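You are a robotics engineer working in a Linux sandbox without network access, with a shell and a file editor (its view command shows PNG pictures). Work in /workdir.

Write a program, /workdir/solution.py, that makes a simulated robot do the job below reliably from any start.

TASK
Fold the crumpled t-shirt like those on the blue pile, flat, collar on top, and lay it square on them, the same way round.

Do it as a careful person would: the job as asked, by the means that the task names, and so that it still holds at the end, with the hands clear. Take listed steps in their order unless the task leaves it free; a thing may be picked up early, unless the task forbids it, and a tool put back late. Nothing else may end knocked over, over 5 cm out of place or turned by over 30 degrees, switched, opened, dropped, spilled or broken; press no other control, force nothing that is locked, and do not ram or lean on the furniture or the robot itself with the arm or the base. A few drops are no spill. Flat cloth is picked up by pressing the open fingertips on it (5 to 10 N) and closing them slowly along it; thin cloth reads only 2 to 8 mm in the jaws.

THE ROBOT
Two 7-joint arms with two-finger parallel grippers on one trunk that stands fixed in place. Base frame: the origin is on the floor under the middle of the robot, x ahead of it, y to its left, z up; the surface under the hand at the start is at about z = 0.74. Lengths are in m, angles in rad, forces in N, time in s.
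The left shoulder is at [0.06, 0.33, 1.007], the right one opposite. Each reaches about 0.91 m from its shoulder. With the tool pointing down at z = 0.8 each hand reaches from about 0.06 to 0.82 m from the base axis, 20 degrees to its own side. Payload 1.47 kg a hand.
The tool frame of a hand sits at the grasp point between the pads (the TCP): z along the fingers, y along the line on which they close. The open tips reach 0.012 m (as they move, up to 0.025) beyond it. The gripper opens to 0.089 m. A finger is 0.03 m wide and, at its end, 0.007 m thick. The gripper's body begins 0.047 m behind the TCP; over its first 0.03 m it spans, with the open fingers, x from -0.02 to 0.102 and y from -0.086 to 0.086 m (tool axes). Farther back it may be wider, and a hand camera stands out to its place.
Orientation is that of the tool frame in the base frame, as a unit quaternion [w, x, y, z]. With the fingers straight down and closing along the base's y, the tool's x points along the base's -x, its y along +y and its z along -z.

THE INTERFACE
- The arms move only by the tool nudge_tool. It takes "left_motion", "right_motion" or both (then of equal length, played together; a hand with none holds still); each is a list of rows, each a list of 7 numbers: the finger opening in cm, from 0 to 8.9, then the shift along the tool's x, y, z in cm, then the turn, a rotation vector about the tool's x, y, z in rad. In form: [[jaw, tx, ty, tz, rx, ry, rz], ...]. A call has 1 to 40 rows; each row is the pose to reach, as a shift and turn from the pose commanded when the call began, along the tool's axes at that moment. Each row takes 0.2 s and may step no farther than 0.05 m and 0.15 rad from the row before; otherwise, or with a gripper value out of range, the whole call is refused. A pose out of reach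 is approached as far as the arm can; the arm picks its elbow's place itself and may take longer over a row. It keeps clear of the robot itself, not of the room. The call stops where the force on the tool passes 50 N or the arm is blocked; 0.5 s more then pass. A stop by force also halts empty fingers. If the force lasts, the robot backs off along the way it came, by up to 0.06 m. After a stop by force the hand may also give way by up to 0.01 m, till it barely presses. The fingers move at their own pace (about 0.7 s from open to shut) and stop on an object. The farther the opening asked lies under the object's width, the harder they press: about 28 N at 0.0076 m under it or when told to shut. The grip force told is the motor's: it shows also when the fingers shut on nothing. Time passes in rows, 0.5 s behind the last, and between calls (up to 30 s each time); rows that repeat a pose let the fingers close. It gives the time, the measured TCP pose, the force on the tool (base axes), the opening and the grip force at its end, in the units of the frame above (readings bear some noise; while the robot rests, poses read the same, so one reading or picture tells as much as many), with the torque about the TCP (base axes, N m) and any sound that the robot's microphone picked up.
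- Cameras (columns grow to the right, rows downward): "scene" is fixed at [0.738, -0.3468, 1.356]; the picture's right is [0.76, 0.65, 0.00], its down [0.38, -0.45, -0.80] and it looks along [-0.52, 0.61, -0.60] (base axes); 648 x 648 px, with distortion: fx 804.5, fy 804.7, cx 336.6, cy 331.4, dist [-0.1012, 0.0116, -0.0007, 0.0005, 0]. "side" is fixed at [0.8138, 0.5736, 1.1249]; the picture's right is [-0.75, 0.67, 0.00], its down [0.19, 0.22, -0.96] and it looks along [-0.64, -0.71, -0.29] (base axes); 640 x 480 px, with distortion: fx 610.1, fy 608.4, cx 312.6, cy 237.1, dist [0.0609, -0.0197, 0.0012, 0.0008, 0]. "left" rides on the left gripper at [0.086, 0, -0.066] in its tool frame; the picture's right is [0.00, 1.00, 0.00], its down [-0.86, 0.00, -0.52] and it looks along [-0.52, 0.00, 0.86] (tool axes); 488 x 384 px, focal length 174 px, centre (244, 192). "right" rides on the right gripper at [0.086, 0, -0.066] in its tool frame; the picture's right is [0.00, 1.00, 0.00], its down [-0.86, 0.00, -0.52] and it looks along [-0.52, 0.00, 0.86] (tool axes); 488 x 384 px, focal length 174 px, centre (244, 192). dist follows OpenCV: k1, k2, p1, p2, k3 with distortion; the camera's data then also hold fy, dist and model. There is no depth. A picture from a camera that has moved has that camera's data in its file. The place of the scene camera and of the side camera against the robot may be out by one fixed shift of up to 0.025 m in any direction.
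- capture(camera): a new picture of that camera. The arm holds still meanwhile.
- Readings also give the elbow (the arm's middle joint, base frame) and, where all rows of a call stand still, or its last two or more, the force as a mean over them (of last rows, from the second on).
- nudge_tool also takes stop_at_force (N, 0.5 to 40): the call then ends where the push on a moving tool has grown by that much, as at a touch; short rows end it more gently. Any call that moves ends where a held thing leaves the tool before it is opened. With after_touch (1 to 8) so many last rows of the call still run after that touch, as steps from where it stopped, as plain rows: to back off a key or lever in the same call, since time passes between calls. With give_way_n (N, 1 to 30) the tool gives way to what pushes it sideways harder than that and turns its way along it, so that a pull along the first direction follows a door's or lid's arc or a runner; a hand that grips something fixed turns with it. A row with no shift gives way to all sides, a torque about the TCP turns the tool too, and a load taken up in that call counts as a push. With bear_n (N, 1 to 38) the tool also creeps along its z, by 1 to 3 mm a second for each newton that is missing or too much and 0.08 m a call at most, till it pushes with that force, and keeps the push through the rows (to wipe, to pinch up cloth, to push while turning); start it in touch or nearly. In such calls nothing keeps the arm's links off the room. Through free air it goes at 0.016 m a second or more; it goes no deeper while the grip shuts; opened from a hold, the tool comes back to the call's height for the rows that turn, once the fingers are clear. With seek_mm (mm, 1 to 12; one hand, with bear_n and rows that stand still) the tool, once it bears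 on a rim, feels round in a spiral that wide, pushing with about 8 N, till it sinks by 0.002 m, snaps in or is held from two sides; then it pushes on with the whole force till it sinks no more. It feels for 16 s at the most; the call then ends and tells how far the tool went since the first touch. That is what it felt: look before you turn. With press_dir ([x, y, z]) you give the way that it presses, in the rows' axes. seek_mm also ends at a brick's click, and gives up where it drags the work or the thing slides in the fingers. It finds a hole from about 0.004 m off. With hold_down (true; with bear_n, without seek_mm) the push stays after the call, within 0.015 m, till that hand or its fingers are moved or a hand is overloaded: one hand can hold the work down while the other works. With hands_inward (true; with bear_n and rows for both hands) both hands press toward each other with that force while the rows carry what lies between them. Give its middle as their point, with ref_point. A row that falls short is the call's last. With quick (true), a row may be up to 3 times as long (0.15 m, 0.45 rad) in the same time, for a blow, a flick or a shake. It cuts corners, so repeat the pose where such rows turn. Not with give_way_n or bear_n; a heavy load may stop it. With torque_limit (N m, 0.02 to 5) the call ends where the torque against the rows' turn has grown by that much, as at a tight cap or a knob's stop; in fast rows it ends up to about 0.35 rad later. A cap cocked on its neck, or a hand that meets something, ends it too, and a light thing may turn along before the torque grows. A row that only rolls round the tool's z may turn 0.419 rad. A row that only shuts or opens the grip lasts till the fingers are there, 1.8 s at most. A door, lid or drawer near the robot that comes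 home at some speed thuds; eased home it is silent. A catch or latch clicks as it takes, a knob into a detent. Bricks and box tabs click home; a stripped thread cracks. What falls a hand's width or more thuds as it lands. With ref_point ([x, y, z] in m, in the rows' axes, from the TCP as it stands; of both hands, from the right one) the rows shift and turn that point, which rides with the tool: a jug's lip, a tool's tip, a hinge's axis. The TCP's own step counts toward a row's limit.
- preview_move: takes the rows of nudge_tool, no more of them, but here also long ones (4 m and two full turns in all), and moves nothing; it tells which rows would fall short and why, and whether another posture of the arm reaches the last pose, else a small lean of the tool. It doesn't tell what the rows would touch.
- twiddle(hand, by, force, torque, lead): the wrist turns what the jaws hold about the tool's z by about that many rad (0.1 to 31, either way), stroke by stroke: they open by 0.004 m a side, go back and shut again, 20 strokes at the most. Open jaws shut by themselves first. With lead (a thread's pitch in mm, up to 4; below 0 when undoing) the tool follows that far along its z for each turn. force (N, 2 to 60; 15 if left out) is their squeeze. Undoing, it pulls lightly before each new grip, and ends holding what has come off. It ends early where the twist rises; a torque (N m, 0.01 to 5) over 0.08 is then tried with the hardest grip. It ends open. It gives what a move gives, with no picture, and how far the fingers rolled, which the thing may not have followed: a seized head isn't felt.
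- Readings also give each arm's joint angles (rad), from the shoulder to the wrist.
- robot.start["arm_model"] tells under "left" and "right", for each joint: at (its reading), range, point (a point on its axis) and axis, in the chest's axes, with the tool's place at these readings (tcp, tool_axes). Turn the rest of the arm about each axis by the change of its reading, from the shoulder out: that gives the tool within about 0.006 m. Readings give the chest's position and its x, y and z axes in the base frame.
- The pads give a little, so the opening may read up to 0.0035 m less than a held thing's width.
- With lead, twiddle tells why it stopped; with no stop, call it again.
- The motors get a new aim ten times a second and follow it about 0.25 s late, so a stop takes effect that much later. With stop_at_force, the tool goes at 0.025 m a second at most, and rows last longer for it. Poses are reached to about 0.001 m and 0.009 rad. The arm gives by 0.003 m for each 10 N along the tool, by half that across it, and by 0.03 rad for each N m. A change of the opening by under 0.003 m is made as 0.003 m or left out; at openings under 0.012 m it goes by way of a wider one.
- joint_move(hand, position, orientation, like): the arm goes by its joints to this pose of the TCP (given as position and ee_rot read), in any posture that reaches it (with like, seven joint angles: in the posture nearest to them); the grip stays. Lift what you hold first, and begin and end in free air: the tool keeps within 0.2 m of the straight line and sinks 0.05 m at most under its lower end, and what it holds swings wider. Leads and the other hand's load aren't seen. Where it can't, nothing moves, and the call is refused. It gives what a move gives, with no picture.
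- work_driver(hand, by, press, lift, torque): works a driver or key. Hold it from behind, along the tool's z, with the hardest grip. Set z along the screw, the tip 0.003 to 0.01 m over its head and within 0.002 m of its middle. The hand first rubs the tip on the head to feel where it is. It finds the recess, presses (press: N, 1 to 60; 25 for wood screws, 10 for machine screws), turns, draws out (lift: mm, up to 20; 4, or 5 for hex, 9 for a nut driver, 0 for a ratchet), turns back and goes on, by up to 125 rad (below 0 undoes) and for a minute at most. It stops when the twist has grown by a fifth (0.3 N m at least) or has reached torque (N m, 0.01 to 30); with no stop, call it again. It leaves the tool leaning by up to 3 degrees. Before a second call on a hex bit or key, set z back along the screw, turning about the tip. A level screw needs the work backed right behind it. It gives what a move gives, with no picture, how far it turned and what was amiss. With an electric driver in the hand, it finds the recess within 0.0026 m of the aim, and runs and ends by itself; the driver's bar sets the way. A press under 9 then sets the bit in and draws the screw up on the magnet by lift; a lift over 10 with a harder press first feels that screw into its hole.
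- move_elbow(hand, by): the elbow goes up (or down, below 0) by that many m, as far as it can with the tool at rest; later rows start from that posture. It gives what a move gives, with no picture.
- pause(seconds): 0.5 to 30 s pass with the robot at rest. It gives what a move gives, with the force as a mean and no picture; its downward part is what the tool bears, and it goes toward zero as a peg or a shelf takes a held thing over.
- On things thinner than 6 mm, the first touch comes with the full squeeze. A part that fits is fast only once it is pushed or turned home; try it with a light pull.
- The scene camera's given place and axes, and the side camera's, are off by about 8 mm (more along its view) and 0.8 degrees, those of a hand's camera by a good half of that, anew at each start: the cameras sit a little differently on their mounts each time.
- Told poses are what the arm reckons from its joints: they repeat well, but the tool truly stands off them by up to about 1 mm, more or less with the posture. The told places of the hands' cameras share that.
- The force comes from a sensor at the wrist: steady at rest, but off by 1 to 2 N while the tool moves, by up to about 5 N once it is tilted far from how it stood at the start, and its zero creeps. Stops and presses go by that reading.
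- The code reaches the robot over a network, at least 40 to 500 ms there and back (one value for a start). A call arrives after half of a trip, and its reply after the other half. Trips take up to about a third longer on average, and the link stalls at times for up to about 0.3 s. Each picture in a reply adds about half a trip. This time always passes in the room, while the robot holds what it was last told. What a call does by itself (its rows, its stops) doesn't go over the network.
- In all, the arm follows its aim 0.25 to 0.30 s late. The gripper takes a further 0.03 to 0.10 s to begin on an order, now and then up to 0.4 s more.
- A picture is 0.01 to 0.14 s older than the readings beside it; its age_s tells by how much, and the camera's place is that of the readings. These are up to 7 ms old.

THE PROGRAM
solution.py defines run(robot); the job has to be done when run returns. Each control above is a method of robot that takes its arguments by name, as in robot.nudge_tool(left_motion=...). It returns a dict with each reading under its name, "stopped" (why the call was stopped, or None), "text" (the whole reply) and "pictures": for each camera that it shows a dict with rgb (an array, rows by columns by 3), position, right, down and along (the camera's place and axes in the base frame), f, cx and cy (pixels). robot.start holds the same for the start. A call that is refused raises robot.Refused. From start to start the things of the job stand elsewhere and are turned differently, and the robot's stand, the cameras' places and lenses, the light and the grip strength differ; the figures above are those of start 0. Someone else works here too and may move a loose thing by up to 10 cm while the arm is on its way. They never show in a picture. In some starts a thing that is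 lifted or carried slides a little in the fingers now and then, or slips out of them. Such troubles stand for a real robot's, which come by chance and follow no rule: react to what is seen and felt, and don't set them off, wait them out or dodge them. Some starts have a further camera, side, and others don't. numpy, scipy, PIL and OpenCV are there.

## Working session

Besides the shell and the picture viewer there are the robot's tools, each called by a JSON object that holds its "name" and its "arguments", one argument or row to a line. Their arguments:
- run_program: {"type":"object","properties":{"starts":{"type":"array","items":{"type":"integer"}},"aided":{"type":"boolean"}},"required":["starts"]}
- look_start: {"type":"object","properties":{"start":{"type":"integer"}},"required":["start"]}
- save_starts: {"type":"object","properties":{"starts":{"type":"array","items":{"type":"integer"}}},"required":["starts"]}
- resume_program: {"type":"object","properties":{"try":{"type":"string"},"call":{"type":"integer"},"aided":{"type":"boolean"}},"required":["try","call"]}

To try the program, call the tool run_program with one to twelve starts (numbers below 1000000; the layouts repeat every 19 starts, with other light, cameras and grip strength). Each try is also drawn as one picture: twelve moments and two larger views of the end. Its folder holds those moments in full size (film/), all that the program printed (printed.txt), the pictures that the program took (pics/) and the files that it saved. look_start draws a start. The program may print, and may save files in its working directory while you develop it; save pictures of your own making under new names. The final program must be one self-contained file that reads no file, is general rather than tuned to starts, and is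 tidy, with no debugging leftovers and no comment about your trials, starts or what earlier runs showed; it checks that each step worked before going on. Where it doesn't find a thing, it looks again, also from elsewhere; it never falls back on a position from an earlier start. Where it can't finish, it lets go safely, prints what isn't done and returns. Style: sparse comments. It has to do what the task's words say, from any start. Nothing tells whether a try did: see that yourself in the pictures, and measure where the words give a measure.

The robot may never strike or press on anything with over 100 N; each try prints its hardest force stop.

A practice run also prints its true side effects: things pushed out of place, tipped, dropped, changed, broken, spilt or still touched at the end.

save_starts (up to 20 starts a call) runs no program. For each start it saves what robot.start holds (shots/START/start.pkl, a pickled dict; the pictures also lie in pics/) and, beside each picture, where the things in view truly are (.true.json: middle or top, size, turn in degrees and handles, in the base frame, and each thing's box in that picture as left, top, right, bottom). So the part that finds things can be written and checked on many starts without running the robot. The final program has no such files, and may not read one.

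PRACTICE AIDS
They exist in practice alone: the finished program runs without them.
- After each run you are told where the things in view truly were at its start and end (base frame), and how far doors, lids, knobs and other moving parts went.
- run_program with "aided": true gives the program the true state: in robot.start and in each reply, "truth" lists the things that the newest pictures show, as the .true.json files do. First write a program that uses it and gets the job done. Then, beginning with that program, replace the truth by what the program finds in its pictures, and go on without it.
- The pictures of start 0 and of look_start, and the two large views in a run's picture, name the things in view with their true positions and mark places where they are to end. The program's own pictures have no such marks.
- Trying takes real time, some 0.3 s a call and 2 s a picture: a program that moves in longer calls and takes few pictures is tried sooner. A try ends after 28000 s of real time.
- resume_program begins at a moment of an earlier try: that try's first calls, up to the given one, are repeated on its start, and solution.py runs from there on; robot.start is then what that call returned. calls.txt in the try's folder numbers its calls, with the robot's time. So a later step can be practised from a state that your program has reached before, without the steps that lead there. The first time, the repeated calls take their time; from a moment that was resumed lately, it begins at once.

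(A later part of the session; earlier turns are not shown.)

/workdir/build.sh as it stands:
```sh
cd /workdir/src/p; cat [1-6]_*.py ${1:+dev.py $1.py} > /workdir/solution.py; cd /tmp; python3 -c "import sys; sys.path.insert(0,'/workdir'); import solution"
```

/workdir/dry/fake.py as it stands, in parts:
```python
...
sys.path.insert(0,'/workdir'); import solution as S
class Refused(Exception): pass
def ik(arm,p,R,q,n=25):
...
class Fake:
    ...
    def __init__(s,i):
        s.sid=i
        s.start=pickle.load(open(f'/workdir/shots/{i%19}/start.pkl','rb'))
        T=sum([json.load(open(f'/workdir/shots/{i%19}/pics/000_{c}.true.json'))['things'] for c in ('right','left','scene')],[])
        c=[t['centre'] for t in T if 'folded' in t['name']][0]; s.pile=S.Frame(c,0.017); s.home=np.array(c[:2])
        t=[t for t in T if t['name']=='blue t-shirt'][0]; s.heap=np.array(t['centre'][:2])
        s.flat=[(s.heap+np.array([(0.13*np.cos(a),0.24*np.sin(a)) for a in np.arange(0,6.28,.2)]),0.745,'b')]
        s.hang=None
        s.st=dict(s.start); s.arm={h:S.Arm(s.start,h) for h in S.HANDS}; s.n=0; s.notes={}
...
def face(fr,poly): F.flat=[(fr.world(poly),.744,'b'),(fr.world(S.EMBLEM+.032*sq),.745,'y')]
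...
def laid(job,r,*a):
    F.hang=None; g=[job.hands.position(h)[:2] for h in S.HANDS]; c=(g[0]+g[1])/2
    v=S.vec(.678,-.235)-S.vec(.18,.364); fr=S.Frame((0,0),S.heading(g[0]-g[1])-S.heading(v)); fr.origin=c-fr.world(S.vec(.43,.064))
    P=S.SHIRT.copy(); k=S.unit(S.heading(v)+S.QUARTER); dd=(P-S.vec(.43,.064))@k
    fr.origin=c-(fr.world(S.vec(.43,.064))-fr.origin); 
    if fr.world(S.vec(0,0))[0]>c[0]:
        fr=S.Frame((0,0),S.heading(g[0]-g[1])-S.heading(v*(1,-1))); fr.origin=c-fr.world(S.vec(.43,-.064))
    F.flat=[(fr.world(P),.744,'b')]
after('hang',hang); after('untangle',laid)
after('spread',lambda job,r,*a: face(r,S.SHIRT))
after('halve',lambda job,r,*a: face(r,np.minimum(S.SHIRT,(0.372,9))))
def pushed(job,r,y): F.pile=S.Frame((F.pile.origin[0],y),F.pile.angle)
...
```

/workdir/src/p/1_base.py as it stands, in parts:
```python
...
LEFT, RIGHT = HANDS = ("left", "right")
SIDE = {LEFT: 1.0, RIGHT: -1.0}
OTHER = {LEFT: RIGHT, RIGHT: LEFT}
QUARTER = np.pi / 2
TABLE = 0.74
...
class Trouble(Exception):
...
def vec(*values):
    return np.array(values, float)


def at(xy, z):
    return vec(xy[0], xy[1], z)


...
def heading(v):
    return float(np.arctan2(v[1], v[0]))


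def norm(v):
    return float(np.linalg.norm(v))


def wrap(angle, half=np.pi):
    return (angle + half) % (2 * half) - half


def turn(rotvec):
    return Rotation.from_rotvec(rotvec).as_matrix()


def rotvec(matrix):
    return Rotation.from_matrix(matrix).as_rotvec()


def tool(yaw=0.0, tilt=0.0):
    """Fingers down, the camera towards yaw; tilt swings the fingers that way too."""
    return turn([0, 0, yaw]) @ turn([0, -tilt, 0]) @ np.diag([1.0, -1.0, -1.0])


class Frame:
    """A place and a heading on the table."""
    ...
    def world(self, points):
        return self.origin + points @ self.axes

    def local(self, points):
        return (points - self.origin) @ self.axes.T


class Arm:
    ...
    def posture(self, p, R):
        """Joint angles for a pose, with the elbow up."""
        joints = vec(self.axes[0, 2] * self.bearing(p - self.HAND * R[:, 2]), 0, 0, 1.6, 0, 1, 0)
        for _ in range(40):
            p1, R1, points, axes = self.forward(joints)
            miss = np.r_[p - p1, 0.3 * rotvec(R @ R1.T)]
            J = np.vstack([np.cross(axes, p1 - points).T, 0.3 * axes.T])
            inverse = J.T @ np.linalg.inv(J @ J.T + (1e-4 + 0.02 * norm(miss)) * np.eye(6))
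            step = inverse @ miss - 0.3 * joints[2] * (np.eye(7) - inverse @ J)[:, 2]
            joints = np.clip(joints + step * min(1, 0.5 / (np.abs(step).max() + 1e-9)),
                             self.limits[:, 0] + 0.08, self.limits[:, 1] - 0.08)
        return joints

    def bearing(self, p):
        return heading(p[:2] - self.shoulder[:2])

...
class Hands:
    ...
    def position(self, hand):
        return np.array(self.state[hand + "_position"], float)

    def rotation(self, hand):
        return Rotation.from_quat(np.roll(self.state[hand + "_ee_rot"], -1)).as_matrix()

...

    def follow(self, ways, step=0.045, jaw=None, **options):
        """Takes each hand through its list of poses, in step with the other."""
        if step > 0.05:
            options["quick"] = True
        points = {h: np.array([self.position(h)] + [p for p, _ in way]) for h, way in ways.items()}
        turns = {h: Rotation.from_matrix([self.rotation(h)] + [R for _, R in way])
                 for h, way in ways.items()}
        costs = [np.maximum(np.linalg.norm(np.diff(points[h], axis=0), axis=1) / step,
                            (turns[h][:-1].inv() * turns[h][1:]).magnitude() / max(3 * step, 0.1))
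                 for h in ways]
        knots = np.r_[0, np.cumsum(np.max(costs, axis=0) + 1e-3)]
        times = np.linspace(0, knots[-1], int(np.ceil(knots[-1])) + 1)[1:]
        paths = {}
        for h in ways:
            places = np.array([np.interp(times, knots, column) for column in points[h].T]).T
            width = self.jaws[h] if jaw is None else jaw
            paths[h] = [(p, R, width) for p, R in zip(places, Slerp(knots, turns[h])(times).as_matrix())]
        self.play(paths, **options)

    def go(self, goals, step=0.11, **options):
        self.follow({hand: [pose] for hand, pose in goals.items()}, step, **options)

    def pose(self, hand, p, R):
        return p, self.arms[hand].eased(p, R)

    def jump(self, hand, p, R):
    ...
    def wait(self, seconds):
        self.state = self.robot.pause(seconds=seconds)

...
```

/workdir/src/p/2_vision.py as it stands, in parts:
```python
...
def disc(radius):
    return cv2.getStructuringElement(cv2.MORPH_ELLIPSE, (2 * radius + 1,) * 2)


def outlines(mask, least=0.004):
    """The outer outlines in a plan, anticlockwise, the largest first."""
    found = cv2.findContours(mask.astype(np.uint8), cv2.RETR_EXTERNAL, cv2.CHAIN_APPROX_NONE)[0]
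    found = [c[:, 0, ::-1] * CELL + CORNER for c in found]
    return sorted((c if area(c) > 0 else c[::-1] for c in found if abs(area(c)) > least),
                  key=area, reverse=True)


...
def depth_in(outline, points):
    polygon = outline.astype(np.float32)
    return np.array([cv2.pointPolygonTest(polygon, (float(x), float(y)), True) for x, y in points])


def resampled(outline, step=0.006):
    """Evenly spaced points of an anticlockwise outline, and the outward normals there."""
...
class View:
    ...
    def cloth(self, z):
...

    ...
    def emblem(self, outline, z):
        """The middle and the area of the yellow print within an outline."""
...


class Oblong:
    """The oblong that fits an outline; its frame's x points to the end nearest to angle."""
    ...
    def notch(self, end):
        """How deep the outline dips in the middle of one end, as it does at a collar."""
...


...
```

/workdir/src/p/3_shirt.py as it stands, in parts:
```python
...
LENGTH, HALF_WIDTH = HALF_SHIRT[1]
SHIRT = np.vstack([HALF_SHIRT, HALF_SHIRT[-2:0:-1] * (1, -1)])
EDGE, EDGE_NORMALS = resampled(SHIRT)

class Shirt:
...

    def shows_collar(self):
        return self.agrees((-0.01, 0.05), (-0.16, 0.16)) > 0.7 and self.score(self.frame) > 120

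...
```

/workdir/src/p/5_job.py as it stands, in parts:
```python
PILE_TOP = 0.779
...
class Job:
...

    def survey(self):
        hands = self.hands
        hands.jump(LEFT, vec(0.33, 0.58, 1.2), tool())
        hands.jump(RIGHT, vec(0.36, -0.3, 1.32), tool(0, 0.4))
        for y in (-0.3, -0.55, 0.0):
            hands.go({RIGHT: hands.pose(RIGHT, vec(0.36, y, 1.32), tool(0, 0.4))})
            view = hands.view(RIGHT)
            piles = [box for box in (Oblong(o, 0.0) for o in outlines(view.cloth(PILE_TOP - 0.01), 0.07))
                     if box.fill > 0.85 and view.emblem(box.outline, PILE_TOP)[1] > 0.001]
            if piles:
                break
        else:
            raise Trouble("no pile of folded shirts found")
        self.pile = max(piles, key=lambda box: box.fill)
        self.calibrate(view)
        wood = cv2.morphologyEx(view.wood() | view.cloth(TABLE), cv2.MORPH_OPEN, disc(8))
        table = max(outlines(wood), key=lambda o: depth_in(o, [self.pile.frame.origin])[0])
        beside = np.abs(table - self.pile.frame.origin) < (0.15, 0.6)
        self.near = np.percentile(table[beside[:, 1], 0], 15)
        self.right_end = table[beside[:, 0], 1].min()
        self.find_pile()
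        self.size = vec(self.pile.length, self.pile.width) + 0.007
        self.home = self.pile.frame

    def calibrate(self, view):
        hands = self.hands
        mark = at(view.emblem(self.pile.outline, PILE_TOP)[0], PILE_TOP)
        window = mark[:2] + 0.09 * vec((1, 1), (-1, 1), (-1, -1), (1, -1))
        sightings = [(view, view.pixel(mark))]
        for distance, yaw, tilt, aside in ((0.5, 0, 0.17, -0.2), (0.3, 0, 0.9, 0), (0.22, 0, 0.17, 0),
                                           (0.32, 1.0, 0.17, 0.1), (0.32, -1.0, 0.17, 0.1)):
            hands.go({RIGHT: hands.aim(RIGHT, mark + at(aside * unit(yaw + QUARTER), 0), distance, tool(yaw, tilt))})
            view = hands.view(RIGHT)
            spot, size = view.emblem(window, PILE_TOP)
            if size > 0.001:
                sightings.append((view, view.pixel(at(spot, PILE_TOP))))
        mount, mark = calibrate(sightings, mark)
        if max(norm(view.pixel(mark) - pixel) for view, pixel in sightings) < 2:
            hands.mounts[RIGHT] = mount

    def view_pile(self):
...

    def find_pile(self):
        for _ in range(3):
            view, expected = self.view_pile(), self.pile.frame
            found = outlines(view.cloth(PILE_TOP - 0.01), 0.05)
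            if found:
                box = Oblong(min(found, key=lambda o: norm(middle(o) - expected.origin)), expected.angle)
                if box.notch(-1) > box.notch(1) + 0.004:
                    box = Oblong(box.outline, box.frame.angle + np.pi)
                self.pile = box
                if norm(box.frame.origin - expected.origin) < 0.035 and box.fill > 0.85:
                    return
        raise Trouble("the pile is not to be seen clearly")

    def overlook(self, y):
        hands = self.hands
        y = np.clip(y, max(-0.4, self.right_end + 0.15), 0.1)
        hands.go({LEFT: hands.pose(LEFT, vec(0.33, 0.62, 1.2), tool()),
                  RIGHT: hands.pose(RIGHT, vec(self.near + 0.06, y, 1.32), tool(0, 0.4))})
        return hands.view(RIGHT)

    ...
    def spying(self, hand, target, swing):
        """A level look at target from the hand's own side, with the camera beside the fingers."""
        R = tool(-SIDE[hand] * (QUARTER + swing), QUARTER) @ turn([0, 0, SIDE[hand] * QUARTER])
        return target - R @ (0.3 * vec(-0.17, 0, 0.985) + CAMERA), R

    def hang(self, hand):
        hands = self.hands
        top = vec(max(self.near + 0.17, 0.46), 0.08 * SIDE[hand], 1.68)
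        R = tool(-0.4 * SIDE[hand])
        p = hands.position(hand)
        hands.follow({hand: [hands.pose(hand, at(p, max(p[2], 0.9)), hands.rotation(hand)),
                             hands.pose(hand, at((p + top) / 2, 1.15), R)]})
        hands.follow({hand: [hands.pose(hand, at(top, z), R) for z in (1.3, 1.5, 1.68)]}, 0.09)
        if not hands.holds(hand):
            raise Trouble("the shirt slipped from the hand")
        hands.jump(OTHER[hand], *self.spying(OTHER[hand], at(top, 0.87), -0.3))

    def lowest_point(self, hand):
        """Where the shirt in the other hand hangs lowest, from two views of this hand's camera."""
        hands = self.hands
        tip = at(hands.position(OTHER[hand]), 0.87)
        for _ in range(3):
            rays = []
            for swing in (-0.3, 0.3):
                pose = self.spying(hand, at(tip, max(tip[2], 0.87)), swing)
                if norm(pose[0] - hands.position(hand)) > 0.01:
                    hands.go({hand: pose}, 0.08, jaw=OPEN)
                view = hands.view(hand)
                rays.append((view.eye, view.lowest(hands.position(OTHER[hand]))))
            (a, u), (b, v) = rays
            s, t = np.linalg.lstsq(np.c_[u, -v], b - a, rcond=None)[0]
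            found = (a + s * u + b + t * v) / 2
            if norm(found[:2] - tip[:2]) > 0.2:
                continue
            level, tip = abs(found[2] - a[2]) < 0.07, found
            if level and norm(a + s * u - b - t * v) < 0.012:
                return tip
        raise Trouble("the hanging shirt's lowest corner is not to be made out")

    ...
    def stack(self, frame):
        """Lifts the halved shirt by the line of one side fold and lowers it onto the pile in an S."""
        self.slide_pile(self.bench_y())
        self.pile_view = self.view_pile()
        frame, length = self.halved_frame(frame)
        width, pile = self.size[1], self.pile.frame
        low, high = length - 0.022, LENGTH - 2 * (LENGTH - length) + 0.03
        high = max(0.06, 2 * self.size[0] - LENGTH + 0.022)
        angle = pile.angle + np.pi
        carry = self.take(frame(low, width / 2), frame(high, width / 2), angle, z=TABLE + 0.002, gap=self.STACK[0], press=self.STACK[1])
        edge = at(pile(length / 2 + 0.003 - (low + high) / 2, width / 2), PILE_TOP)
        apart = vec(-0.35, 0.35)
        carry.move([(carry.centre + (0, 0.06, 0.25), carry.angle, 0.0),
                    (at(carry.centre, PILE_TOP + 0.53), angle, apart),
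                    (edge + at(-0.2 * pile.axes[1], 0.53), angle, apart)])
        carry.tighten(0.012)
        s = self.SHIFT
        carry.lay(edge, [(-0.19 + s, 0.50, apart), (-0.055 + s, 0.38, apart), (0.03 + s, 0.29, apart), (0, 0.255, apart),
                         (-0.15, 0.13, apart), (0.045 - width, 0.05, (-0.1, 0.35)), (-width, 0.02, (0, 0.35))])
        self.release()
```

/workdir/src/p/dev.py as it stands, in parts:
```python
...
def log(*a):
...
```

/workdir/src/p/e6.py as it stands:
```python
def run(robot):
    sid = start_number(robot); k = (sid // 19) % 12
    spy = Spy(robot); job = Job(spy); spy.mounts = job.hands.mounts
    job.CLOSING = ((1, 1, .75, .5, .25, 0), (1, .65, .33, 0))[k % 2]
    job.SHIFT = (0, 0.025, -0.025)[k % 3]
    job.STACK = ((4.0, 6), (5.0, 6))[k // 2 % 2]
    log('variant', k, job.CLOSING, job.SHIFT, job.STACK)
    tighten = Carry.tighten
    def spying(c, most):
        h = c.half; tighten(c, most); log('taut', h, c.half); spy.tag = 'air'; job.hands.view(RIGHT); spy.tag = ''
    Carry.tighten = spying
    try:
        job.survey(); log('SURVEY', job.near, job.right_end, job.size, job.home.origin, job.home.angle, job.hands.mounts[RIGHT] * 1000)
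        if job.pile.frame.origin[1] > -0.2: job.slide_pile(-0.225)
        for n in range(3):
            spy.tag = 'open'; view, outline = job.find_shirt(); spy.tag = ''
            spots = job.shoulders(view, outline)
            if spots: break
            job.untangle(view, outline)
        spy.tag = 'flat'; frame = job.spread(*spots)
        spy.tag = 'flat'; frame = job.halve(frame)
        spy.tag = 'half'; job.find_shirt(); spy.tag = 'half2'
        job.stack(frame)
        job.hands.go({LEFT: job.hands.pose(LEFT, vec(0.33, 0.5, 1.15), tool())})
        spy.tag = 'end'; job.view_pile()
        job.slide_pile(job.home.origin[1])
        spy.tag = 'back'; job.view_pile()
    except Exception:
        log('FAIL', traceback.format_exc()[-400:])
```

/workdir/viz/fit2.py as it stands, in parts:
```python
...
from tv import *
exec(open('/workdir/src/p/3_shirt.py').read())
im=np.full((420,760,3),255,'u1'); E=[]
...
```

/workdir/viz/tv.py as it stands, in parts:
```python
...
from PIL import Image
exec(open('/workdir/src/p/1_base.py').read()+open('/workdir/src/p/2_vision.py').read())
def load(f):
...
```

```bash
cd /workdir/src/p; python3 - <<'EOF'
import re
s=open('1_base.py').read()
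s=s.replace('''        if step > 0.05:
            options["quick"] = True
''','''        if step > 0.05:
            options["quick"] = True
        ways = {hand: [self.midway(hand, *way[0]), *way] for hand, way in ways.items()}
''')
s=s.replace('''    def follow(self, ways''','''    def midway(self, hand, p, R):
        """The pose half way to this one, on the side on which the wrist doesn't wind up."""
        arm, p0, R0 = self.arms[hand], self.position(hand), self.rotation(hand)
        between = (p0 + p) / 2
        spins = [wrap(heading(Q[:, 0]) - arm.bearing(q)) for q, Q in ((p0, R0), (p, R))]
        if abs(spins[0] - spins[1]) > 2.4 and max(R0[2, 2], R[2, 2]) < -0.5:
            return self.pose(hand, between, tool(arm.bearing(between) + np.mean(spins)))
        return between, turn(rotvec(R @ R0.T) / 2) @ R0

    def follow(self, ways''')
open('1_base.py','w').write(s)
s=open('5_job.py').read()
s=s.replace("vec(0.33, 0.62, 1.2)","vec(0.27, 0.7, 1.2)")
s=s.replace("at(top, 0.87), -0.3))","at(top, 0.94), -0.55))\n        hands.wait(1.5)")
s=s.replace("hands.position(OTHER[hand]), 0.87)","hands.position(OTHER[hand]), 0.94)").replace("for swing in (-0.3, 0.3)","for swing in (-0.55, 0.05)").replace("max(tip[2], 0.87)","max(tip[2], 0.94)")
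s=s.replace("""        low, high = length - 0.022, LENGTH - 2 * (LENGTH - length) + 0.03
        high = max(0.06, 2 * self.size[0] - LENGTH + 0.022)
""","""        low, high = length - 0.022, max(0.06, 2 * length - LENGTH + 0.022)
""")
s=s.replace("self.pile_view = self.view_pile()\n        frame","self.find_pile()\n        frame")
open('5_job.py','w').write(s)
EOF
grep -n "length = self.size\[0\]" 5_job.py; cd /workdir; sed -i 's/0.13\*np.cos(a),0.24\*np.sin(a)/0.11*np.cos(a),0.15*np.sin(a)/' dry/fake.py; sh build.sh e6; cd /tmp; python3 /workdir/dry/fake.py 0 1 2 4 5 6 8 9 16 17; grep SURVEY /tmp/dry/log*.txt | cut -c1-90
```

```text
315:        length = self.size[0]
== 0 [ 0.55 -0.37] time 130 calls 82
   35 untangle:747<run:924 short right 0.022 [0.49, -0.21, 1.21] [-0.2, 0.4, 0.5, 0.9, -3.0, -1.6, 1.9]
   57 untangle:747<run:924 short right 0.022 [0.49, -0.21, 1.21] [-0.2, 0.4, 0.5, 0.9, -3.0, -1.6, 1.9]
   79 untangle:747<run:924 short right 0.022 [0.49, -0.21, 1.21] [-0.2, 0.4, 0.5, 0.9, -3.0, -1.6, 1.9]
FAIL Traceback (most recent call last):
  File "/workdir/solution.py", line 925, in run
    spy.tag = 'flat'; frame = job.spread(*spots)
                              ~~~~~~~~~~^^^^^^^^
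TypeError: __main__.after.<locals>.w() argument after * must be an iterable, not NoneType


== 1 [ 0.45 -0.27] time 106 calls 72
   35 untangle:747<run:924 short right 0.017 [0.42, -0.21, 1.2] [-0.8, 0.2, 1.1, 1.3, -3.0, -1.6, 1.9]
FAIL File "/workdir/dry/fake.py", line 99, in w
    def w(job,*a,**k): r=o(job,*a,**k); fn(job,r,*a); return r
                         ~^^^^^^^^^^^^
  File "/workdir/solution.py", line 842, in stack
    self.find_pile()
    ~~~~~~~~~~~~~~^^
  File "/workdir/solution.py", line 565, in find_pile
    raise Trouble("the pile is not to be seen clearly")
solution.Trouble: the pile is not to be seen clearly


== 2 [ 0.4  -0.52] time 106 calls 71
   34 untangle:747<run:924 short left 0.016 [0.42, 0.22, 1.2] [-0.8, 0.2, 1.1, 1.3, -3.0, -1.6, 1.9]
FAIL File "/workdir/dry/fake.py", line 99, in w
    def w(job,*a,**k): r=o(job,*a,**k); fn(job,r,*a); return r
                         ~^^^^^^^^^^^^
  File "/workdir/solution.py", line 842, in stack
    self.find_pile()
    ~~~~~~~~~~~~~~^^
  File "/workdir/solution.py", line 565, in find_pile
    raise Trouble("the pile is not to be seen clearly")
solution.Trouble: the pile is not to be seen clearly


/tmp/dry/log0.txt:SURVEY 0.33 -0.786 [0.292, 0.366] [0.554, -0.374] 0.023 [0.078, -0.1, 0.
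/tmp/dry/log1.txt:SURVEY 0.238 -0.686 [0.293, 0.367] [0.454, -0.274] 0.026 [-0.085, 0.35, 
/tmp/dry/log14.txt:SURVEY 0.278 -0.946 [0.302, 0.428] [0.502, -0.643] 0.059 [-0.095, -0.19
/tmp/dry/log17.txt:SURVEY 0.238 -0.436 [0.292, 0.366] [0.404, -0.024] 0.023 [0.057, 0.185,
/tmp/dry/log2.txt:SURVEY 0.238 -0.936 [0.293, 0.367] [0.404, -0.524] 0.029 [0.171, 0.284, Traceback (most recent call last):
  File "/workdir/dry/fake.py", line 123, in <module>
    F=Fake(int(i)); S.run(F); print('==',i,F.home.round(2),'time',round(F.st['time']),'calls',F.n)
  File "/workdir/dry/fake.py", line 30, in __init__
    c=[t['centre'] for t in T if 'folded' in t['name']][0]; s.pile=S.Frame(c,0.017); s.home=np.array(c[:2])
      ~~~~~~~~~~~~~~~~~~~~~~~~~~~~~~~~~~~~~~~~~~~~~~~~~^^^
IndexError: list index out of range
```

```bash
cd /workdir/src/p; python3 - <<'EOF'
s=open('3_shirt.py').read()
head=s[:s.index('EDGE, EDGE_NORMALS')]
new=head+'''

class Fit:
    """A pattern, laid where its edge agrees best with an outline."""

    def __init__(self, outline, pattern, angles):
        self.outline = outline
        self.points, self.normals = resampled(outline)
        self.edge, self.facing = resampled(pattern)
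        self.weights = self.weigh()
        self.tree = cKDTree(np.hstack([self.points, 0.02 * self.normals]))
        self.frame = max((self.refined(frame) for frame in self.guesses(angles)), key=self.score)
        self.misses = self.matches(self.frame)[0]

    def weigh(self):
        return np.ones(len(self.edge))

    def guesses(self, angles):
        votes = []
        for angle in angles:
            axes = Frame((0, 0), angle).axes
            mine, theirs = np.nonzero(self.facing @ axes @ self.normals.T > 0.975)
            cells = np.round((self.points[theirs] - self.edge[mine] @ axes + 2) / 0.012).astype(int)
            tally = np.zeros((400, 400), np.float32)
            np.add.at(tally, tuple(cells.T), self.weights[mine])
            tally = cv2.blur(tally, (2, 2))
            best = np.unravel_index(tally.argmax(), tally.shape)
            votes.append((tally[best], angle, (vec(*best) - 0.5) * 0.012 - 2))
        return [Frame(origin, angle) for _, angle, origin in sorted(votes, key=lambda v: -v[0])[:20]]

    def matches(self, frame):
        return self.tree.query(np.hstack([frame.world(self.edge), 0.02 * self.facing @ frame.axes]))

    def refined(self, frame):
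        for reach in (0.02, 0.015, 0.012, 0.01, 0.008, 0.008, 0.008, 0.008):
            misses, nearest = self.matches(frame)
            weights = np.sqrt(self.weights) * np.exp(-0.5 * (misses / reach) ** 2)
            arms, normals = self.edge @ frame.axes, self.normals[nearest]
            rows = np.c_[normals, arms[:, 0] * normals[:, 1] - arms[:, 1] * normals[:, 0]] * weights[:, None]
            gaps = np.sum((self.points[nearest] - frame.origin - arms) * normals, 1) * weights
            step = np.linalg.solve(rows.T @ rows + 0.01 * np.eye(3), rows.T @ gaps)
            frame = Frame(frame.origin + step[:2], frame.angle + step[2])
        return frame

    def score(self, frame):
        return self.weights @ np.exp(-0.5 * (self.matches(frame)[0] / 0.008) ** 2)

    def agrees(self, down=(-1, 1), across=(-1, 1), within=0.012):
        """The share of the pattern's edge in this window along which the outline runs."""
        window = np.all((self.edge >= (down[0], min(across))) & (self.edge <= (down[1], max(across))), 1)
        return float(np.mean(self.misses[window] < within))


class Shirt(Fit):
    """The shirt in an outline; the frame is between the collar's points, with its x towards the hem."""

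    def __init__(self, outline):
        super().__init__(outline, SHIRT, np.arange(0, 2 * np.pi, 0.05))

    def weigh(self):
        return np.where(self.edge[:, 0] < 0.08, 2.0, 1.0)

    def score(self, frame):
        return super().score(frame) - 0.5 * np.count_nonzero(depth_in(SHIRT, frame.local(self.points)) < -0.025)

'''+s[s.index('    def shows_collar'):]
open('3_shirt.py','w').write(new)
s=open('5_job.py').read()
a=s.index('    def survey'); b=s.index('    def calibrate')
s=s[:a]+'''    def survey(self):
        hands = self.hands
        hands.jump(LEFT, vec(0.27, 0.7, 1.2), tool(0.5))
        hands.jump(RIGHT, vec(0.28, -0.3, 1.32), tool(0, 0.4))
        for y in (-0.3, -0.55, 0.0):
            hands.go({RIGHT: hands.pose(RIGHT, vec(0.28, y, 1.32), tool(0, 0.4))})
            view = hands.view(RIGHT)
            box = self.lone_pile(view)
            if box:
                break
        else:
            raise Trouble("no pile of folded shirts found")
        self.calibrate(view, box.outline)
        wood = cv2.morphologyEx(view.wood() | view.cloth(TABLE), cv2.MORPH_OPEN, disc(8))
        table = max(outlines(wood), key=lambda o: depth_in(o, [box.frame.origin])[0])
        beside = np.abs(table - box.frame.origin) < (0.15, 0.6)
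        self.near = np.percentile(table[beside[:, 1], 0], 15)
        self.right_end = table[beside[:, 0], 1].min()
        self.pile = box.frame
        box = self.lone_pile(self.view_pile()) or box
        self.pile = self.home = Frame(box.frame.origin, box.frame.angle + np.pi * (box.notch(-1) > box.notch(1) + 0.004))
        self.shape, self.size = self.pile.local(box.outline), vec(box.length, box.width) + 0.007

    def lone_pile(self, view):
        boxes = [Oblong(outline, 0.0) for outline in outlines(view.cloth(PILE_TOP - 0.01), 0.07)]
        boxes = [box for box in boxes if box.fill > 0.88 and view.emblem(box.outline, PILE_TOP)[1] > 0.001]
        return max(boxes, key=lambda box: box.fill, default=None)

'''+s[b:]
s=s.replace("def calibrate(self, view):","def calibrate(self, view, outline):").replace("view.emblem(self.pile.outline, PILE_TOP)","view.emblem(outline, PILE_TOP)")
a=s.index('    def find_pile'); b=s.index('    def overlook')
s=s[:a]+'''    def find_pile(self):
        for _ in range(3):
            view, expected = self.view_pile(), self.pile
            found = outlines(view.cloth(PILE_TOP - 0.01), 0.05)
            if found:
                outline = max(found, key=lambda o: depth_in(o, [expected.origin])[0])
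                fit = Fit(outline, self.shape, expected.angle + np.arange(-0.6, 0.61, 0.05))
                if fit.agrees() > 0.45:
                    self.pile = fit.frame
                    if norm(fit.frame.origin - expected.origin) < 0.035:
                        return view
        raise Trouble("the pile is not to be seen clearly")

'''+s[b:]
s=s.replace("self.pile.frame","self.pile").replace("vec(0.27, 0.7, 1.2), tool()","vec(0.27, 0.7, 1.2), tool(0.5)")
open('5_job.py','w').write(s)
s=open('e6.py').read().replace("job.pile.frame","job.pile").replace("spy.tag = 'end'; job.view_pile()","spy.tag = 'end'; job.find_pile()").replace("spy.tag = 'back'; job.view_pile()","spy.tag = 'back'; job.find_pile(); log('BACK', job.pile.origin - job.home.origin, job.pile.angle - job.home.angle)")
open('e6.py','w').write(s)
s=open('/workdir/dry/fake.py').read()
s=s.replace("c=[t['centre'] for t in T if 'folded' in t['name']][0]; s.pile","c=PILES[i%19]; s.pile")
s=s.replace("class Refused","PILES=[(.554,-.374),(.454,-.274),(.404,-.524),(.554,-.374),(.554,-.574),(.554,-.274),(.504,-.624),(.454,-.474),(.454,-.724),(.454,-.774),(.5,-.52),(.454,-.674),(.454,-.674),(.404,-.524),(.504,-.674),(.454,-.474),(.404,-.674),(.404,-.024),(.504,-.424)]\nclass Refused")
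s=s.replace("t=[t for t in T if t['name']=='blue t-shirt'][0]; s.heap=np.array(t['centre'][:2])","t=[t for t in T if t['name']=='blue t-shirt']; s.heap=np.array(t[0]['centre'][:2] if t else s.home+(0,.45))")
s=s.replace("    F.flat=[(fr.world(P),.744,'b')]","    fr=S.Frame((0,0),0.8); fr.origin=c-fr.world(S.vec(.43,-.064))\n    F.flat=[(fr.world(P),.744,'b')]")
s=s.replace("face(r,np.minimum(S.SHIRT,(0.372,9)))","face(r,np.clip(S.SHIRT,(-9,-.28),(0.372,.28)))").replace("face(r,S.SHIRT))","face(r,np.clip(S.SHIRT,(-9,-.28),(9,.28))))")
open('/workdir/dry/fake.py','w').write(s)
EOF
cd /workdir; sh build.sh e6; cd /tmp; rm /tmp/dry/log*; python3 /workdir/dry/fake.py 0 1 2 4 5 6 8 9 16 17 | cut -c1-150; grep -h "SURVEY\|BACK" /tmp/dry/log*.txt | cut -c1-60
```

```text
== 0 [ 0.55 -0.37] time 124 calls 76
   35 untangle:763<run:940 short right 0.022 [0.49, -0.21, 1.21] [-0.2, 0.4, 0.5, 0.9, -3.0, -1.6, 1.9]
   54 untangle:763<run:940 short left 0.023 [0.49, 0.22, 1.21] [-0.2, 0.4, 0.6, 0.9, -3.0, -1.6, 1.9]
   73 untangle:763<run:940 short left 0.023 [0.49, 0.22, 1.21] [-0.2, 0.4, 0.6, 0.9, -3.0, -1.6, 1.9]
FAIL Traceback (most recent call last):
  File "/workdir/solution.py", line 941, in run
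    spy.tag = 'flat'; frame = job.spread(*spots)
                              ~~~~~~~~~~^^^^^^^^
TypeError: __main__.after.<locals>.w() argument after * must be an iterable, not NoneType


== 1 [ 0.45 -0.27] time 141 calls 88
   35 untangle:763<run:940 short right 0.016 [0.41, -0.21, 1.2] [-0.9, 0.2, 1.3, 1.3, -3.0, -1.6, 2.0]
   79 release:648<stack:873 arms 0.016 0.154
== 2 [ 0.4  -0.52] time 144 calls 87
   34 untangle:763<run:940 short left 0.016 [0.37, 0.22, 1.2] [1.5, -0.2, -1.2, 1.4, -2.9, -1.6, 1.9]
   70 pinch:623<take:638 arms 0.003 0.167
   76 lay:503<stack:871 arms 0.002 0.168
   77 release:643<stack:873 arms 0.002 0.168
   78 release:648<stack:873 arms 0.03 0.14
== 4 [ 0.55 -0.57] time 144 calls 87
   34 untangle:763<run:940 short left 0.023 [0.49, 0.22, 1.21] [-0.2, 0.4, 0.5, 0.9, -3.0, -1.6, 1.9]
   70 pinch:623<take:638 arms 0.014 0.156
   73 stack:866<run:944 arms 0.024 0.146
== 5 [ 0.55 -0.27] time 125 calls 76
   35 untangle:763<run:940 short right 0.022 [0.49, -0.21, 1.21] [-0.2, 0.4, 0.5, 0.9, -3.0, -1.6, 1.9]
   54 untangle:763<run:940 short left 0.022 [0.49, 0.22, 1.21] [-0.3, 0.4, 0.6, 0.9, -3.0, -1.6, 1.9]
   73 untangle:763<run:940 short left 0.022 [0.49, 0.22, 1.21] [-0.3, 0.4, 0.6, 0.9, -3.0, -1.6, 1.9]
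FAIL Traceback (most recent call last):
  File "/workdir/solution.py", line 941, in run
    spy.tag = 'flat'; frame = job.spread(*spots)
                              ~~~~~~~~~~^^^^^^^^
TypeError: __main__.after.<locals>.w() argument after * must be an iterable, not NoneType


== 6 [ 0.5  -0.62] time 145 calls 87
   34 untangle:763<run:940 short left 0.02 [0.45, 0.22, 1.2] [-0.4, 0.3, 0.7, 1.1, -3.0, -1.6, 1.9]
   78 release:648<stack:873 arms 0.011 0.159
== 8 [ 0.45 -0.72] time 147 calls 87
   34 untangle:763<run:940 short left 0.015 [0.41, 0.22, 1.2] [-1.0, 0.2, 1.3, 1.3, -3.0, -1.6, 1.9]
   70 pinch:623<take:638 short right 0.008 [0.48, 0.1, 0.99] [3.0, -1.0, -1.6, 1.4, -1.0, 1.6, 1.3]
   76 lay:503<stack:871 arms 0.001 0.169
   77 release:643<stack:873 arms 0.001 0.169
   78 release:648<stack:873 arms 0.016 0.154
== 9 [ 0.45 -0.77] time 146 calls 87
   34 untangle:763<run:940 short left 0.015 [0.41, 0.22, 1.2] [-1.0, 0.2, 1.3, 1.3, -3.0, -1.6, 1.9]
   73 stack:866<run:944 short right 0.011 [0.51, 0.09, 0.95] [3.0, -1.1, -1.6, 1.4, -1.1, 1.6, 1.3]
   73 stack:866<run:944 arms 0.013 0.157
   74 tighten:496<spying:931 arms 0.017 0.153
   76 lay:503<stack:871 arms 0.019 0.151
   77 release:643<stack:873 arms 0.018 0.152
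   78 release:648<stack:873 arms 0.037 0.133
== 16 [ 0.4  -0.67] time 146 calls 87
   34 untangle:763<run:940 short left 0.016 [0.37, 0.22, 1.2] [1.5, -0.2, -1.2, 1.4, -2.9, -1.6, 1.9]
   57 lay:503<halve:832 short right 0.009 [0.55, 0.09, 1.07] [3.0, -0.9, -1.6, 1.3, -1.0, 1.5, -0.4]
   76 lay:503<stack:871 arms 0.011 0.159
   77 release:643<stack:873 arms 0.011 0.159
   78 release:648<stack:873 arms 0.029 0.141
== 17 [ 0.4  -0.02] time 149 calls 92
   23 first_hold:680<untangle:752 arms 0.037 0.133
   39 untangle:763<run:940 short right 0.029 [0.36, -0.24, 1.23] [1.4, -0.2, -1.1, 1.4, -3.0, -1.6, 1.9]
   81 lay:503<stack:871 arms 0.001 0.169
   82 release:643<stack:873 arms 0.001 0.169
   83 release:648<stack:873 arms 0.029 0.141
SURVEY 0.332 -0.786 [0.291, 0.367] [0.554, -0.374] 0.021 [-0
SURVEY 0.226 -0.686 [0.292, 0.366] [0.454, -0.274] 0.022 [-0
BACK [0.0, -0.0] 0.001
SURVEY 0.178 -1.086 [0.293, 0.366] [0.404, -0.674] 0.026 [-0
BACK [0.0, -0.001] -0.0
SURVEY 0.178 -0.436 [0.292, 0.366] [0.404, -0.024] 0.024 [0.
BACK [-0.0, 0.0] -0.001
SURVEY 0.178 -0.936 [0.293, 0.366] [0.404, -0.524] 0.025 [-0
BACK [0.0, 0.0] -0.001
SURVEY 0.332 -0.986 [0.292, 0.367] [0.554, -0.575] 0.022 [-0
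BACK [-0.0, -0.001] -0.002
SURVEY 0.33 -0.686 [0.292, 0.366] [0.554, -0.274] 0.023 [-0.
SURVEY 0.28 -1.036 [0.292, 0.366] [0.504, -0.624] 0.02 [0.02
BACK [0.0, -0.0] 0.001
SURVEY 0.226 -1.136 [0.293, 0.367] [0.454, -0.724] 0.028 [0.
BACK [0.0, -0.0] -0.0
SURVEY 0.226 -1.186 [0.293, 0.366] [0.454, -0.774] 0.026 [0.
BACK [0.0, -0.0] -0.0
```

```bash
cd /workdir/runs; ls -d 010* | head -3; d=$(ls -d 010* | head -1); cut -c1-170 $d/log.txt | sed -n '1,45p' | sed 's/ real=[0-9]*//'
```

```text
010_start470
010_start489
010_start508
variant 0
#1 t=2.2 jump [-0.6  0.4 -0.2  1.8  1.1  2.  -2.3] 0.000 
     left [0.5, 0.45, 1.05] err=0.000 F [-0.5, 0.7, 0.7] jaw 0.089 0.1 [-0.7, 0.4, -0.2, 1.8, 1.1, 2.0, -2.3]
     truth [[0.589, -0.301, 0.741], [0.572, -0.252, 0.741], [0.491, -0.135, 0.741], [0.591, -0.19, 0.741]] [0.536, -0.25, 0.838] 0.12 0.869
#2 t=5.6 jump [ 0.4 -0.  -0.   2.  -0.   1.1  0.4] 0.000 
     right [0.494, -0.149, 0.98] err=0.000 F [-0.1, -0.1, 0.1] jaw 0.089 0.0 [0.2, -0.0, 0.2, 2.0, 0.0, 1.1, 0.4]
     truth [[0.589, -0.301, 0.741], [0.572, -0.252, 0.741], [0.491, -0.135, 0.741], [0.591, -0.19, 0.741]] [0.536, -0.25, 0.838] 0.12 0.869
#3 t=6.9 nudge3 {'quick': True} 
     right [0.494, -0.15, 0.841] err=0.001 F [0.0, -0.1, 0.0] jaw 0.04 0.0 [0.2, 0.2, 0.2, 2.2, -0.1, 0.8, 0.4]
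     truth [[0.589, -0.301, 0.741], [0.572, -0.252, 0.741], [0.491, -0.135, 0.741], [0.591, -0.19, 0.741]] [0.536, -0.25, 0.838] 0.12 0.869
#4 t=8.2 nudge3 {} 
     right [0.494, -0.148, 0.771] err=0.001 F [0.0, 0.4, 0.9] jaw 0.04 0.1 [0.2, 0.3, 0.2, 2.2, -0.1, 0.6, 0.5]
     truth [[0.589, -0.301, 0.741], [0.572, -0.252, 0.741], [0.492, -0.133, 0.741], [0.592, -0.19, 0.741]] [0.535, -0.244, 0.834] 0.12 0.868
#5 t=15.5 nudge6 {'bear_n': 6} 
     right [0.496, -0.149, 0.767] err=0.004 F [-0.3, -0.2, 5.7] jaw 0.004 23.4 [0.2, 0.4, 0.1, 2.2, -0.1, 0.6, 0.5]
     truth [[0.589, -0.301, 0.741], [0.572, -0.252, 0.741], [0.496, -0.148, 0.747], [0.592, -0.19, 0.741]] [0.534, -0.238, 0.833] 0.12 0.867
#6 t=17.6 nudge7 {} 
     right [0.5, -0.052, 1.046] err=0.004 F [0.7, 0.2, -0.8] jaw 0.004 23.4 [0.3, 0.1, 0.3, 1.6, -0.0, 1.4, 0.3]
     truth [[0.586, -0.301, 0.742], [0.573, -0.251, 0.741], [0.5, -0.051, 1.026], [0.594, -0.188, 0.741]] [0.539, -0.145, 0.884] 0.12 1.036
#7 t=19.6 nudge6 {'quick': True} 
     right [0.52, -0.082, 1.661] err=0.002 F [-0.1, -0.1, -1.6] jaw 0.004 22.4 [0.3, -0.1, 0.2, 1.2, 0.1, 0.2, -0.1]
     truth [[0.534, -0.016, 0.916], [0.66, -0.127, 1.165], [0.537, -0.072, 1.667], [0.476, -0.076, 1.01]] [0.552, -0.145, 1.325] 0.08 1.694
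#9 capture left hangS
     truth [[0.57, -0.061, 0.915], [0.574, -0.21, 1.171], [0.538, -0.072, 1.667], [0.497, -0.072, 1.008]] [0.523, -0.155, 1.328] 0.07 1.693
#10 t=23.2 nudge4 {'quick': True} 
     left [0.547, 0.065, 0.955] err=0.002 F [-0.9, 0.7, 0.0] jaw 0.089 0.1 [-0.1, 0.3, 0.2, 2.2, 1.7, 1.3, -2.5]
     truth [[0.577, -0.036, 0.916], [0.566, -0.195, 1.166], [0.537, -0.072, 1.667], [0.5, -0.048, 1.008]] [0.523, -0.146, 1.326] 0.07 1.693
#11 capture left near
     truth [[0.572, -0.031, 0.916], [0.565, -0.192, 1.166], [0.537, -0.072, 1.667], [0.502, -0.047, 1.008]] [0.524, -0.141, 1.325] 0.07 1.693
#12 t=25.0 nudge4 {} 
     left [0.574, -0.04, 0.94] err=0.001 F [-0.7, 0.7, 0.2] jaw 0.089 0.0 [0.0, 0.5, 0.3, 2.0, 1.8, 1.1, -2.5]
     truth [[0.574, -0.045, 0.916], [0.578, -0.195, 1.167], [0.537, -0.072, 1.667], [0.497, -0.052, 1.008]] [0.526, -0.145, 1.325] 0.07 1.693
#13 t=26.5 nudge1 {} 
     left [0.574, -0.04, 0.94] err=0.000 F [-0.5, 0.6, -0.1] jaw 0.002 28.0 [0.0, 0.5, 0.3, 2.0, 1.8, 1.1, -2.5]
     truth [[0.574, -0.041, 0.914], [0.572, -0.195, 1.166], [0.537, -0.072, 1.667], [0.501, -0.052, 1.008]] [0.525, -0.145, 1.325] 0.07 1.693
#14 t=30.4 nudge15 {} 
     left [0.419, 0.331, 1.298] err=0.002 F [-0.1, -0.5, -1.1] jaw 0.002 27.7 [-0.2, -0.1, 0.1, 1.2, 0.0, 2.0, -1.6]
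     right [0.421, -0.33, 1.301] err=0.001 F [0.1, 0.7, -0.5] jaw 0.004 22.7 [0.5, -0.1, -0.4, 1.2, -0.1, 2.1, -1.5]
     truth [[0.419, 0.357, 1.294], [0.428, 0.076, 0.925], [0.422, -0.33, 1.28], [0.412, 0.142, 0.836]] [0.422, -0.207, 0.964] 0.17 1.323
#15 t=34.9 nudge19 {} 
     left [0.779, 0.385, 0.785] err=0.003 F [-0.1, -1.3, 0.2] jaw 0.002 28.5 [-0.1, 1.0, 0.1, 1.1, -0.1, 0.9, -1.6]
     right [0.779, -0.39, 0.787] err=0.003 F [-0.1, 1.8, 0.8] jaw 0.004 23.0 [0.2, 1.0, -0.4, 1.1, 0.5, 0.9, -1.9]
     truth [[0.78, 0.412, 0.781], [0.516, 0.051, 0.742], [0.782, -0.389, 0.767], [0.382, 0.13, 0.741]] [0.508, -0.223, 0.742] 0.58 0.809
#16 t=36.1 nudge1 {} 
     left [0.779, 0.387, 0.785] err=0.002 F [0.2, 0.0, -0.3] jaw 0.05 0.0 [-0.1, 1.0, 0.1, 1.1, -0.1, 0.9, -1.6]
```

```bash
cd /workdir/src/p; python3 - <<'EOF'
s=open('1_base.py').read()
s=s.replace('''"""Joint angles for a pose, with the elbow up."""''','''"""Joint angles for a pose, with the elbow up and the wrist bent its usual way."""
        lowest = np.maximum(self.limits[:, 0] + 0.08, (-9, -9, -9, -9, -9, 0.3, -9))''')
s=s.replace('''            joints = np.clip(joints + step * min(1, 0.5 / (np.abs(step).max() + 1e-9)),
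                             self.limits[:, 0] + 0.08, self.limits[:, 1] - 0.08)''','''            joints = np.clip(joints + step * min(1, 0.5 / (np.abs(step).max() + 1e-9)), lowest, self.limits[:, 1] - 0.08)''')
open('1_base.py','w').write(s)
s=open('5_job.py').read()
s=s.replace("turn([0, 0, SIDE[hand] * QUARTER])","turn([0, 0, -SIDE[hand] * QUARTER])").replace("at(top, 0.94), -0.55","at(top, 0.94), -0.45").replace("(-0.55, 0.05)","(-0.45, 0.2)")
open('5_job.py','w').write(s)
EOF
cd /workdir; sh build.sh e6; cd /tmp; rm /tmp/dry/log*; python3 /workdir/dry/fake.py 1 2 4 17 | cut -c1-150; grep -A1 -h "hang<\|lowest_p\|catch<" dry/log[24].txt dry/log1.txt | grep -v "^#\|^--" | cut -c1-130
```

```text
== 1 [ 0.45 -0.27] time 141 calls 88
   79 release:648<stack:873 arms 0.016 0.154
== 2 [ 0.4  -0.52] time 144 calls 87
   70 pinch:623<take:638 arms 0.003 0.167
   76 lay:503<stack:871 arms 0.002 0.168
   77 release:643<stack:873 arms 0.002 0.168
   78 release:648<stack:873 arms 0.03 0.14
== 4 [ 0.55 -0.57] time 144 calls 87
   70 pinch:623<take:638 arms 0.014 0.156
   73 stack:866<run:944 arms 0.024 0.146
== 17 [ 0.4  -0.02] time 149 calls 92
   23 first_hold:680<untangle:752 arms 0.037 0.133
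   81 lay:503<stack:871 arms 0.001 0.169
   82 release:643<stack:873 arms 0.001 0.169
   83 release:648<stack:873 arms 0.029 0.141
     right [0.419, -0.012, 1.15]  F [0.0, 0.0, 0.0] jaw 0.004 [0.7, 0.0, -0.0, 1.5, 0.0, 1.6, 0.3]
     right [0.46, -0.08, 1.68]  F [0.0, 0.0, 0.0] jaw 0.004 [0.6, -0.2, -0.0, 1.1, -0.0, 0.5, 0.2]
     left [0.329, 0.111, 0.94]  F [0.0, 0.0, 0.0] jaw 0.089 [0.5, -0.4, -0.5, 3.1, 2.0, 1.2, -1.3]
     left [0.471, 0.152, 0.94]  F [0.0, 0.0, 0.0] jaw 0.089 [0.2, 0.5, -0.4, 2.1, 1.3, 1.9, -1.1]
     left [0.47, 0.058, 0.955]  F [0.0, 0.0, 0.0] jaw 0.089 [0.2, 0.1, -0.1, 2.5, 1.8, 1.3, -2.6]
     left [0.491, -0.065, 0.94]  F [0.0, 0.0, 0.0] jaw 0.089 [0.4, 0.3, 0.1, 2.3, 2.0, 1.1, -2.6]
     left [0.491, -0.065, 0.94]  F [0.0, 0.0, 0.0] jaw 0.004 [0.4, 0.3, 0.0, 2.3, 2.0, 1.1, -2.6]
     right [0.537, -0.052, 1.15]  F [0.0, 0.0, 0.0] jaw 0.004 [0.5, 0.3, 0.0, 1.1, -0.0, 1.7, 0.1]
     right [0.502, -0.08, 1.68]  F [0.0, 0.0, 0.0] jaw 0.004 [0.5, -0.1, 0.0, 1.1, 0.0, 0.3, 0.1]
     left [0.371, 0.111, 0.94]  F [0.0, 0.0, 0.0] jaw 0.089 [0.0, -0.2, -0.0, 3.0, 2.0, 1.4, -1.2]
     left [0.513, 0.152, 0.94]  F [0.0, 0.0, 0.0] jaw 0.089 [-0.1, 0.5, -0.0, 1.9, 1.3, 1.8, -1.0]
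     left [0.512, 0.058, 0.955]  F [0.0, 0.0, 0.0] jaw 0.089 [0.1, 0.2, 0.1, 2.3, 1.7, 1.3, -2.5]
     left [0.533, -0.065, 0.94]  F [0.0, 0.0, 0.0] jaw 0.089 [0.3, 0.4, 0.1, 2.1, 2.0, 1.1, -2.6]
     left [0.533, -0.065, 0.94]  F [0.0, 0.0, 0.0] jaw 0.004 [0.3, 0.4, 0.1, 2.1, 2.0, 1.1, -2.6]
     left [0.456, 0.219, 1.15]  F [0.0, 0.0, 0.0] jaw 0.004 [0.1, -0.2, 0.1, 1.7, 0.0, 1.6, -0.1]
     left [0.46, 0.08, 1.68]  F [0.0, 0.0, 0.0] jaw 0.004 [0.4, -0.2, 0.1, 1.1, 0.1, 0.5, 0.1]
     right [0.329, -0.111, 0.94]  F [0.0, 0.0, 0.0] jaw 0.089 [0.5, -0.4, -0.5, 3.1, 2.0, 1.2, -1.3]
     right [0.471, -0.152, 0.94]  F [0.0, 0.0, 0.0] jaw 0.089 [0.2, 0.5, -0.4, 2.1, 1.3, 1.9, -1.1]
     right [0.47, -0.018, 0.958]  F [0.0, 0.0, 0.0] jaw 0.089 [0.3, 0.1, -0.0, 2.4, 1.9, 1.2, -2.6]
     right [0.491, 0.104, 0.943]  F [0.0, 0.0, 0.0] jaw 0.089 [0.5, 0.3, 0.1, 2.2, 2.1, 1.1, -2.6]
     right [0.491, 0.104, 0.943]  F [0.0, 0.0, 0.0] jaw 0.004 [0.5, 0.3, 0.1, 2.2, 2.1, 1.1, -2.6]
```

```bash
cd /workdir/src/p; sed -i 's/at(top, 0.94), -0.45/at(top, 0.94), -0.25/; s/(-0.45, 0.2)/(-0.25, 0.35)/' 5_job.py; cd /workdir; sh build.sh e6; cd /tmp; python3 /workdir/dry/fake.py 1 4 | cut -c1-150; python3 -c "
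print([l+19*(36+k) for k,l in enumerate([14,2,4,7,0,1,6,8,9,16,17,18])])"
```

```text
== 1 [ 0.45 -0.27] time 141 calls 88
   79 release:648<stack:873 arms 0.016 0.154
== 4 [ 0.55 -0.57] time 144 calls 87
   70 pinch:623<take:638 arms 0.014 0.156
   73 stack:866<run:944 arms 0.024 0.146
[698, 705, 726, 748, 760, 780, 804, 825, 845, 871, 891, 911]
```

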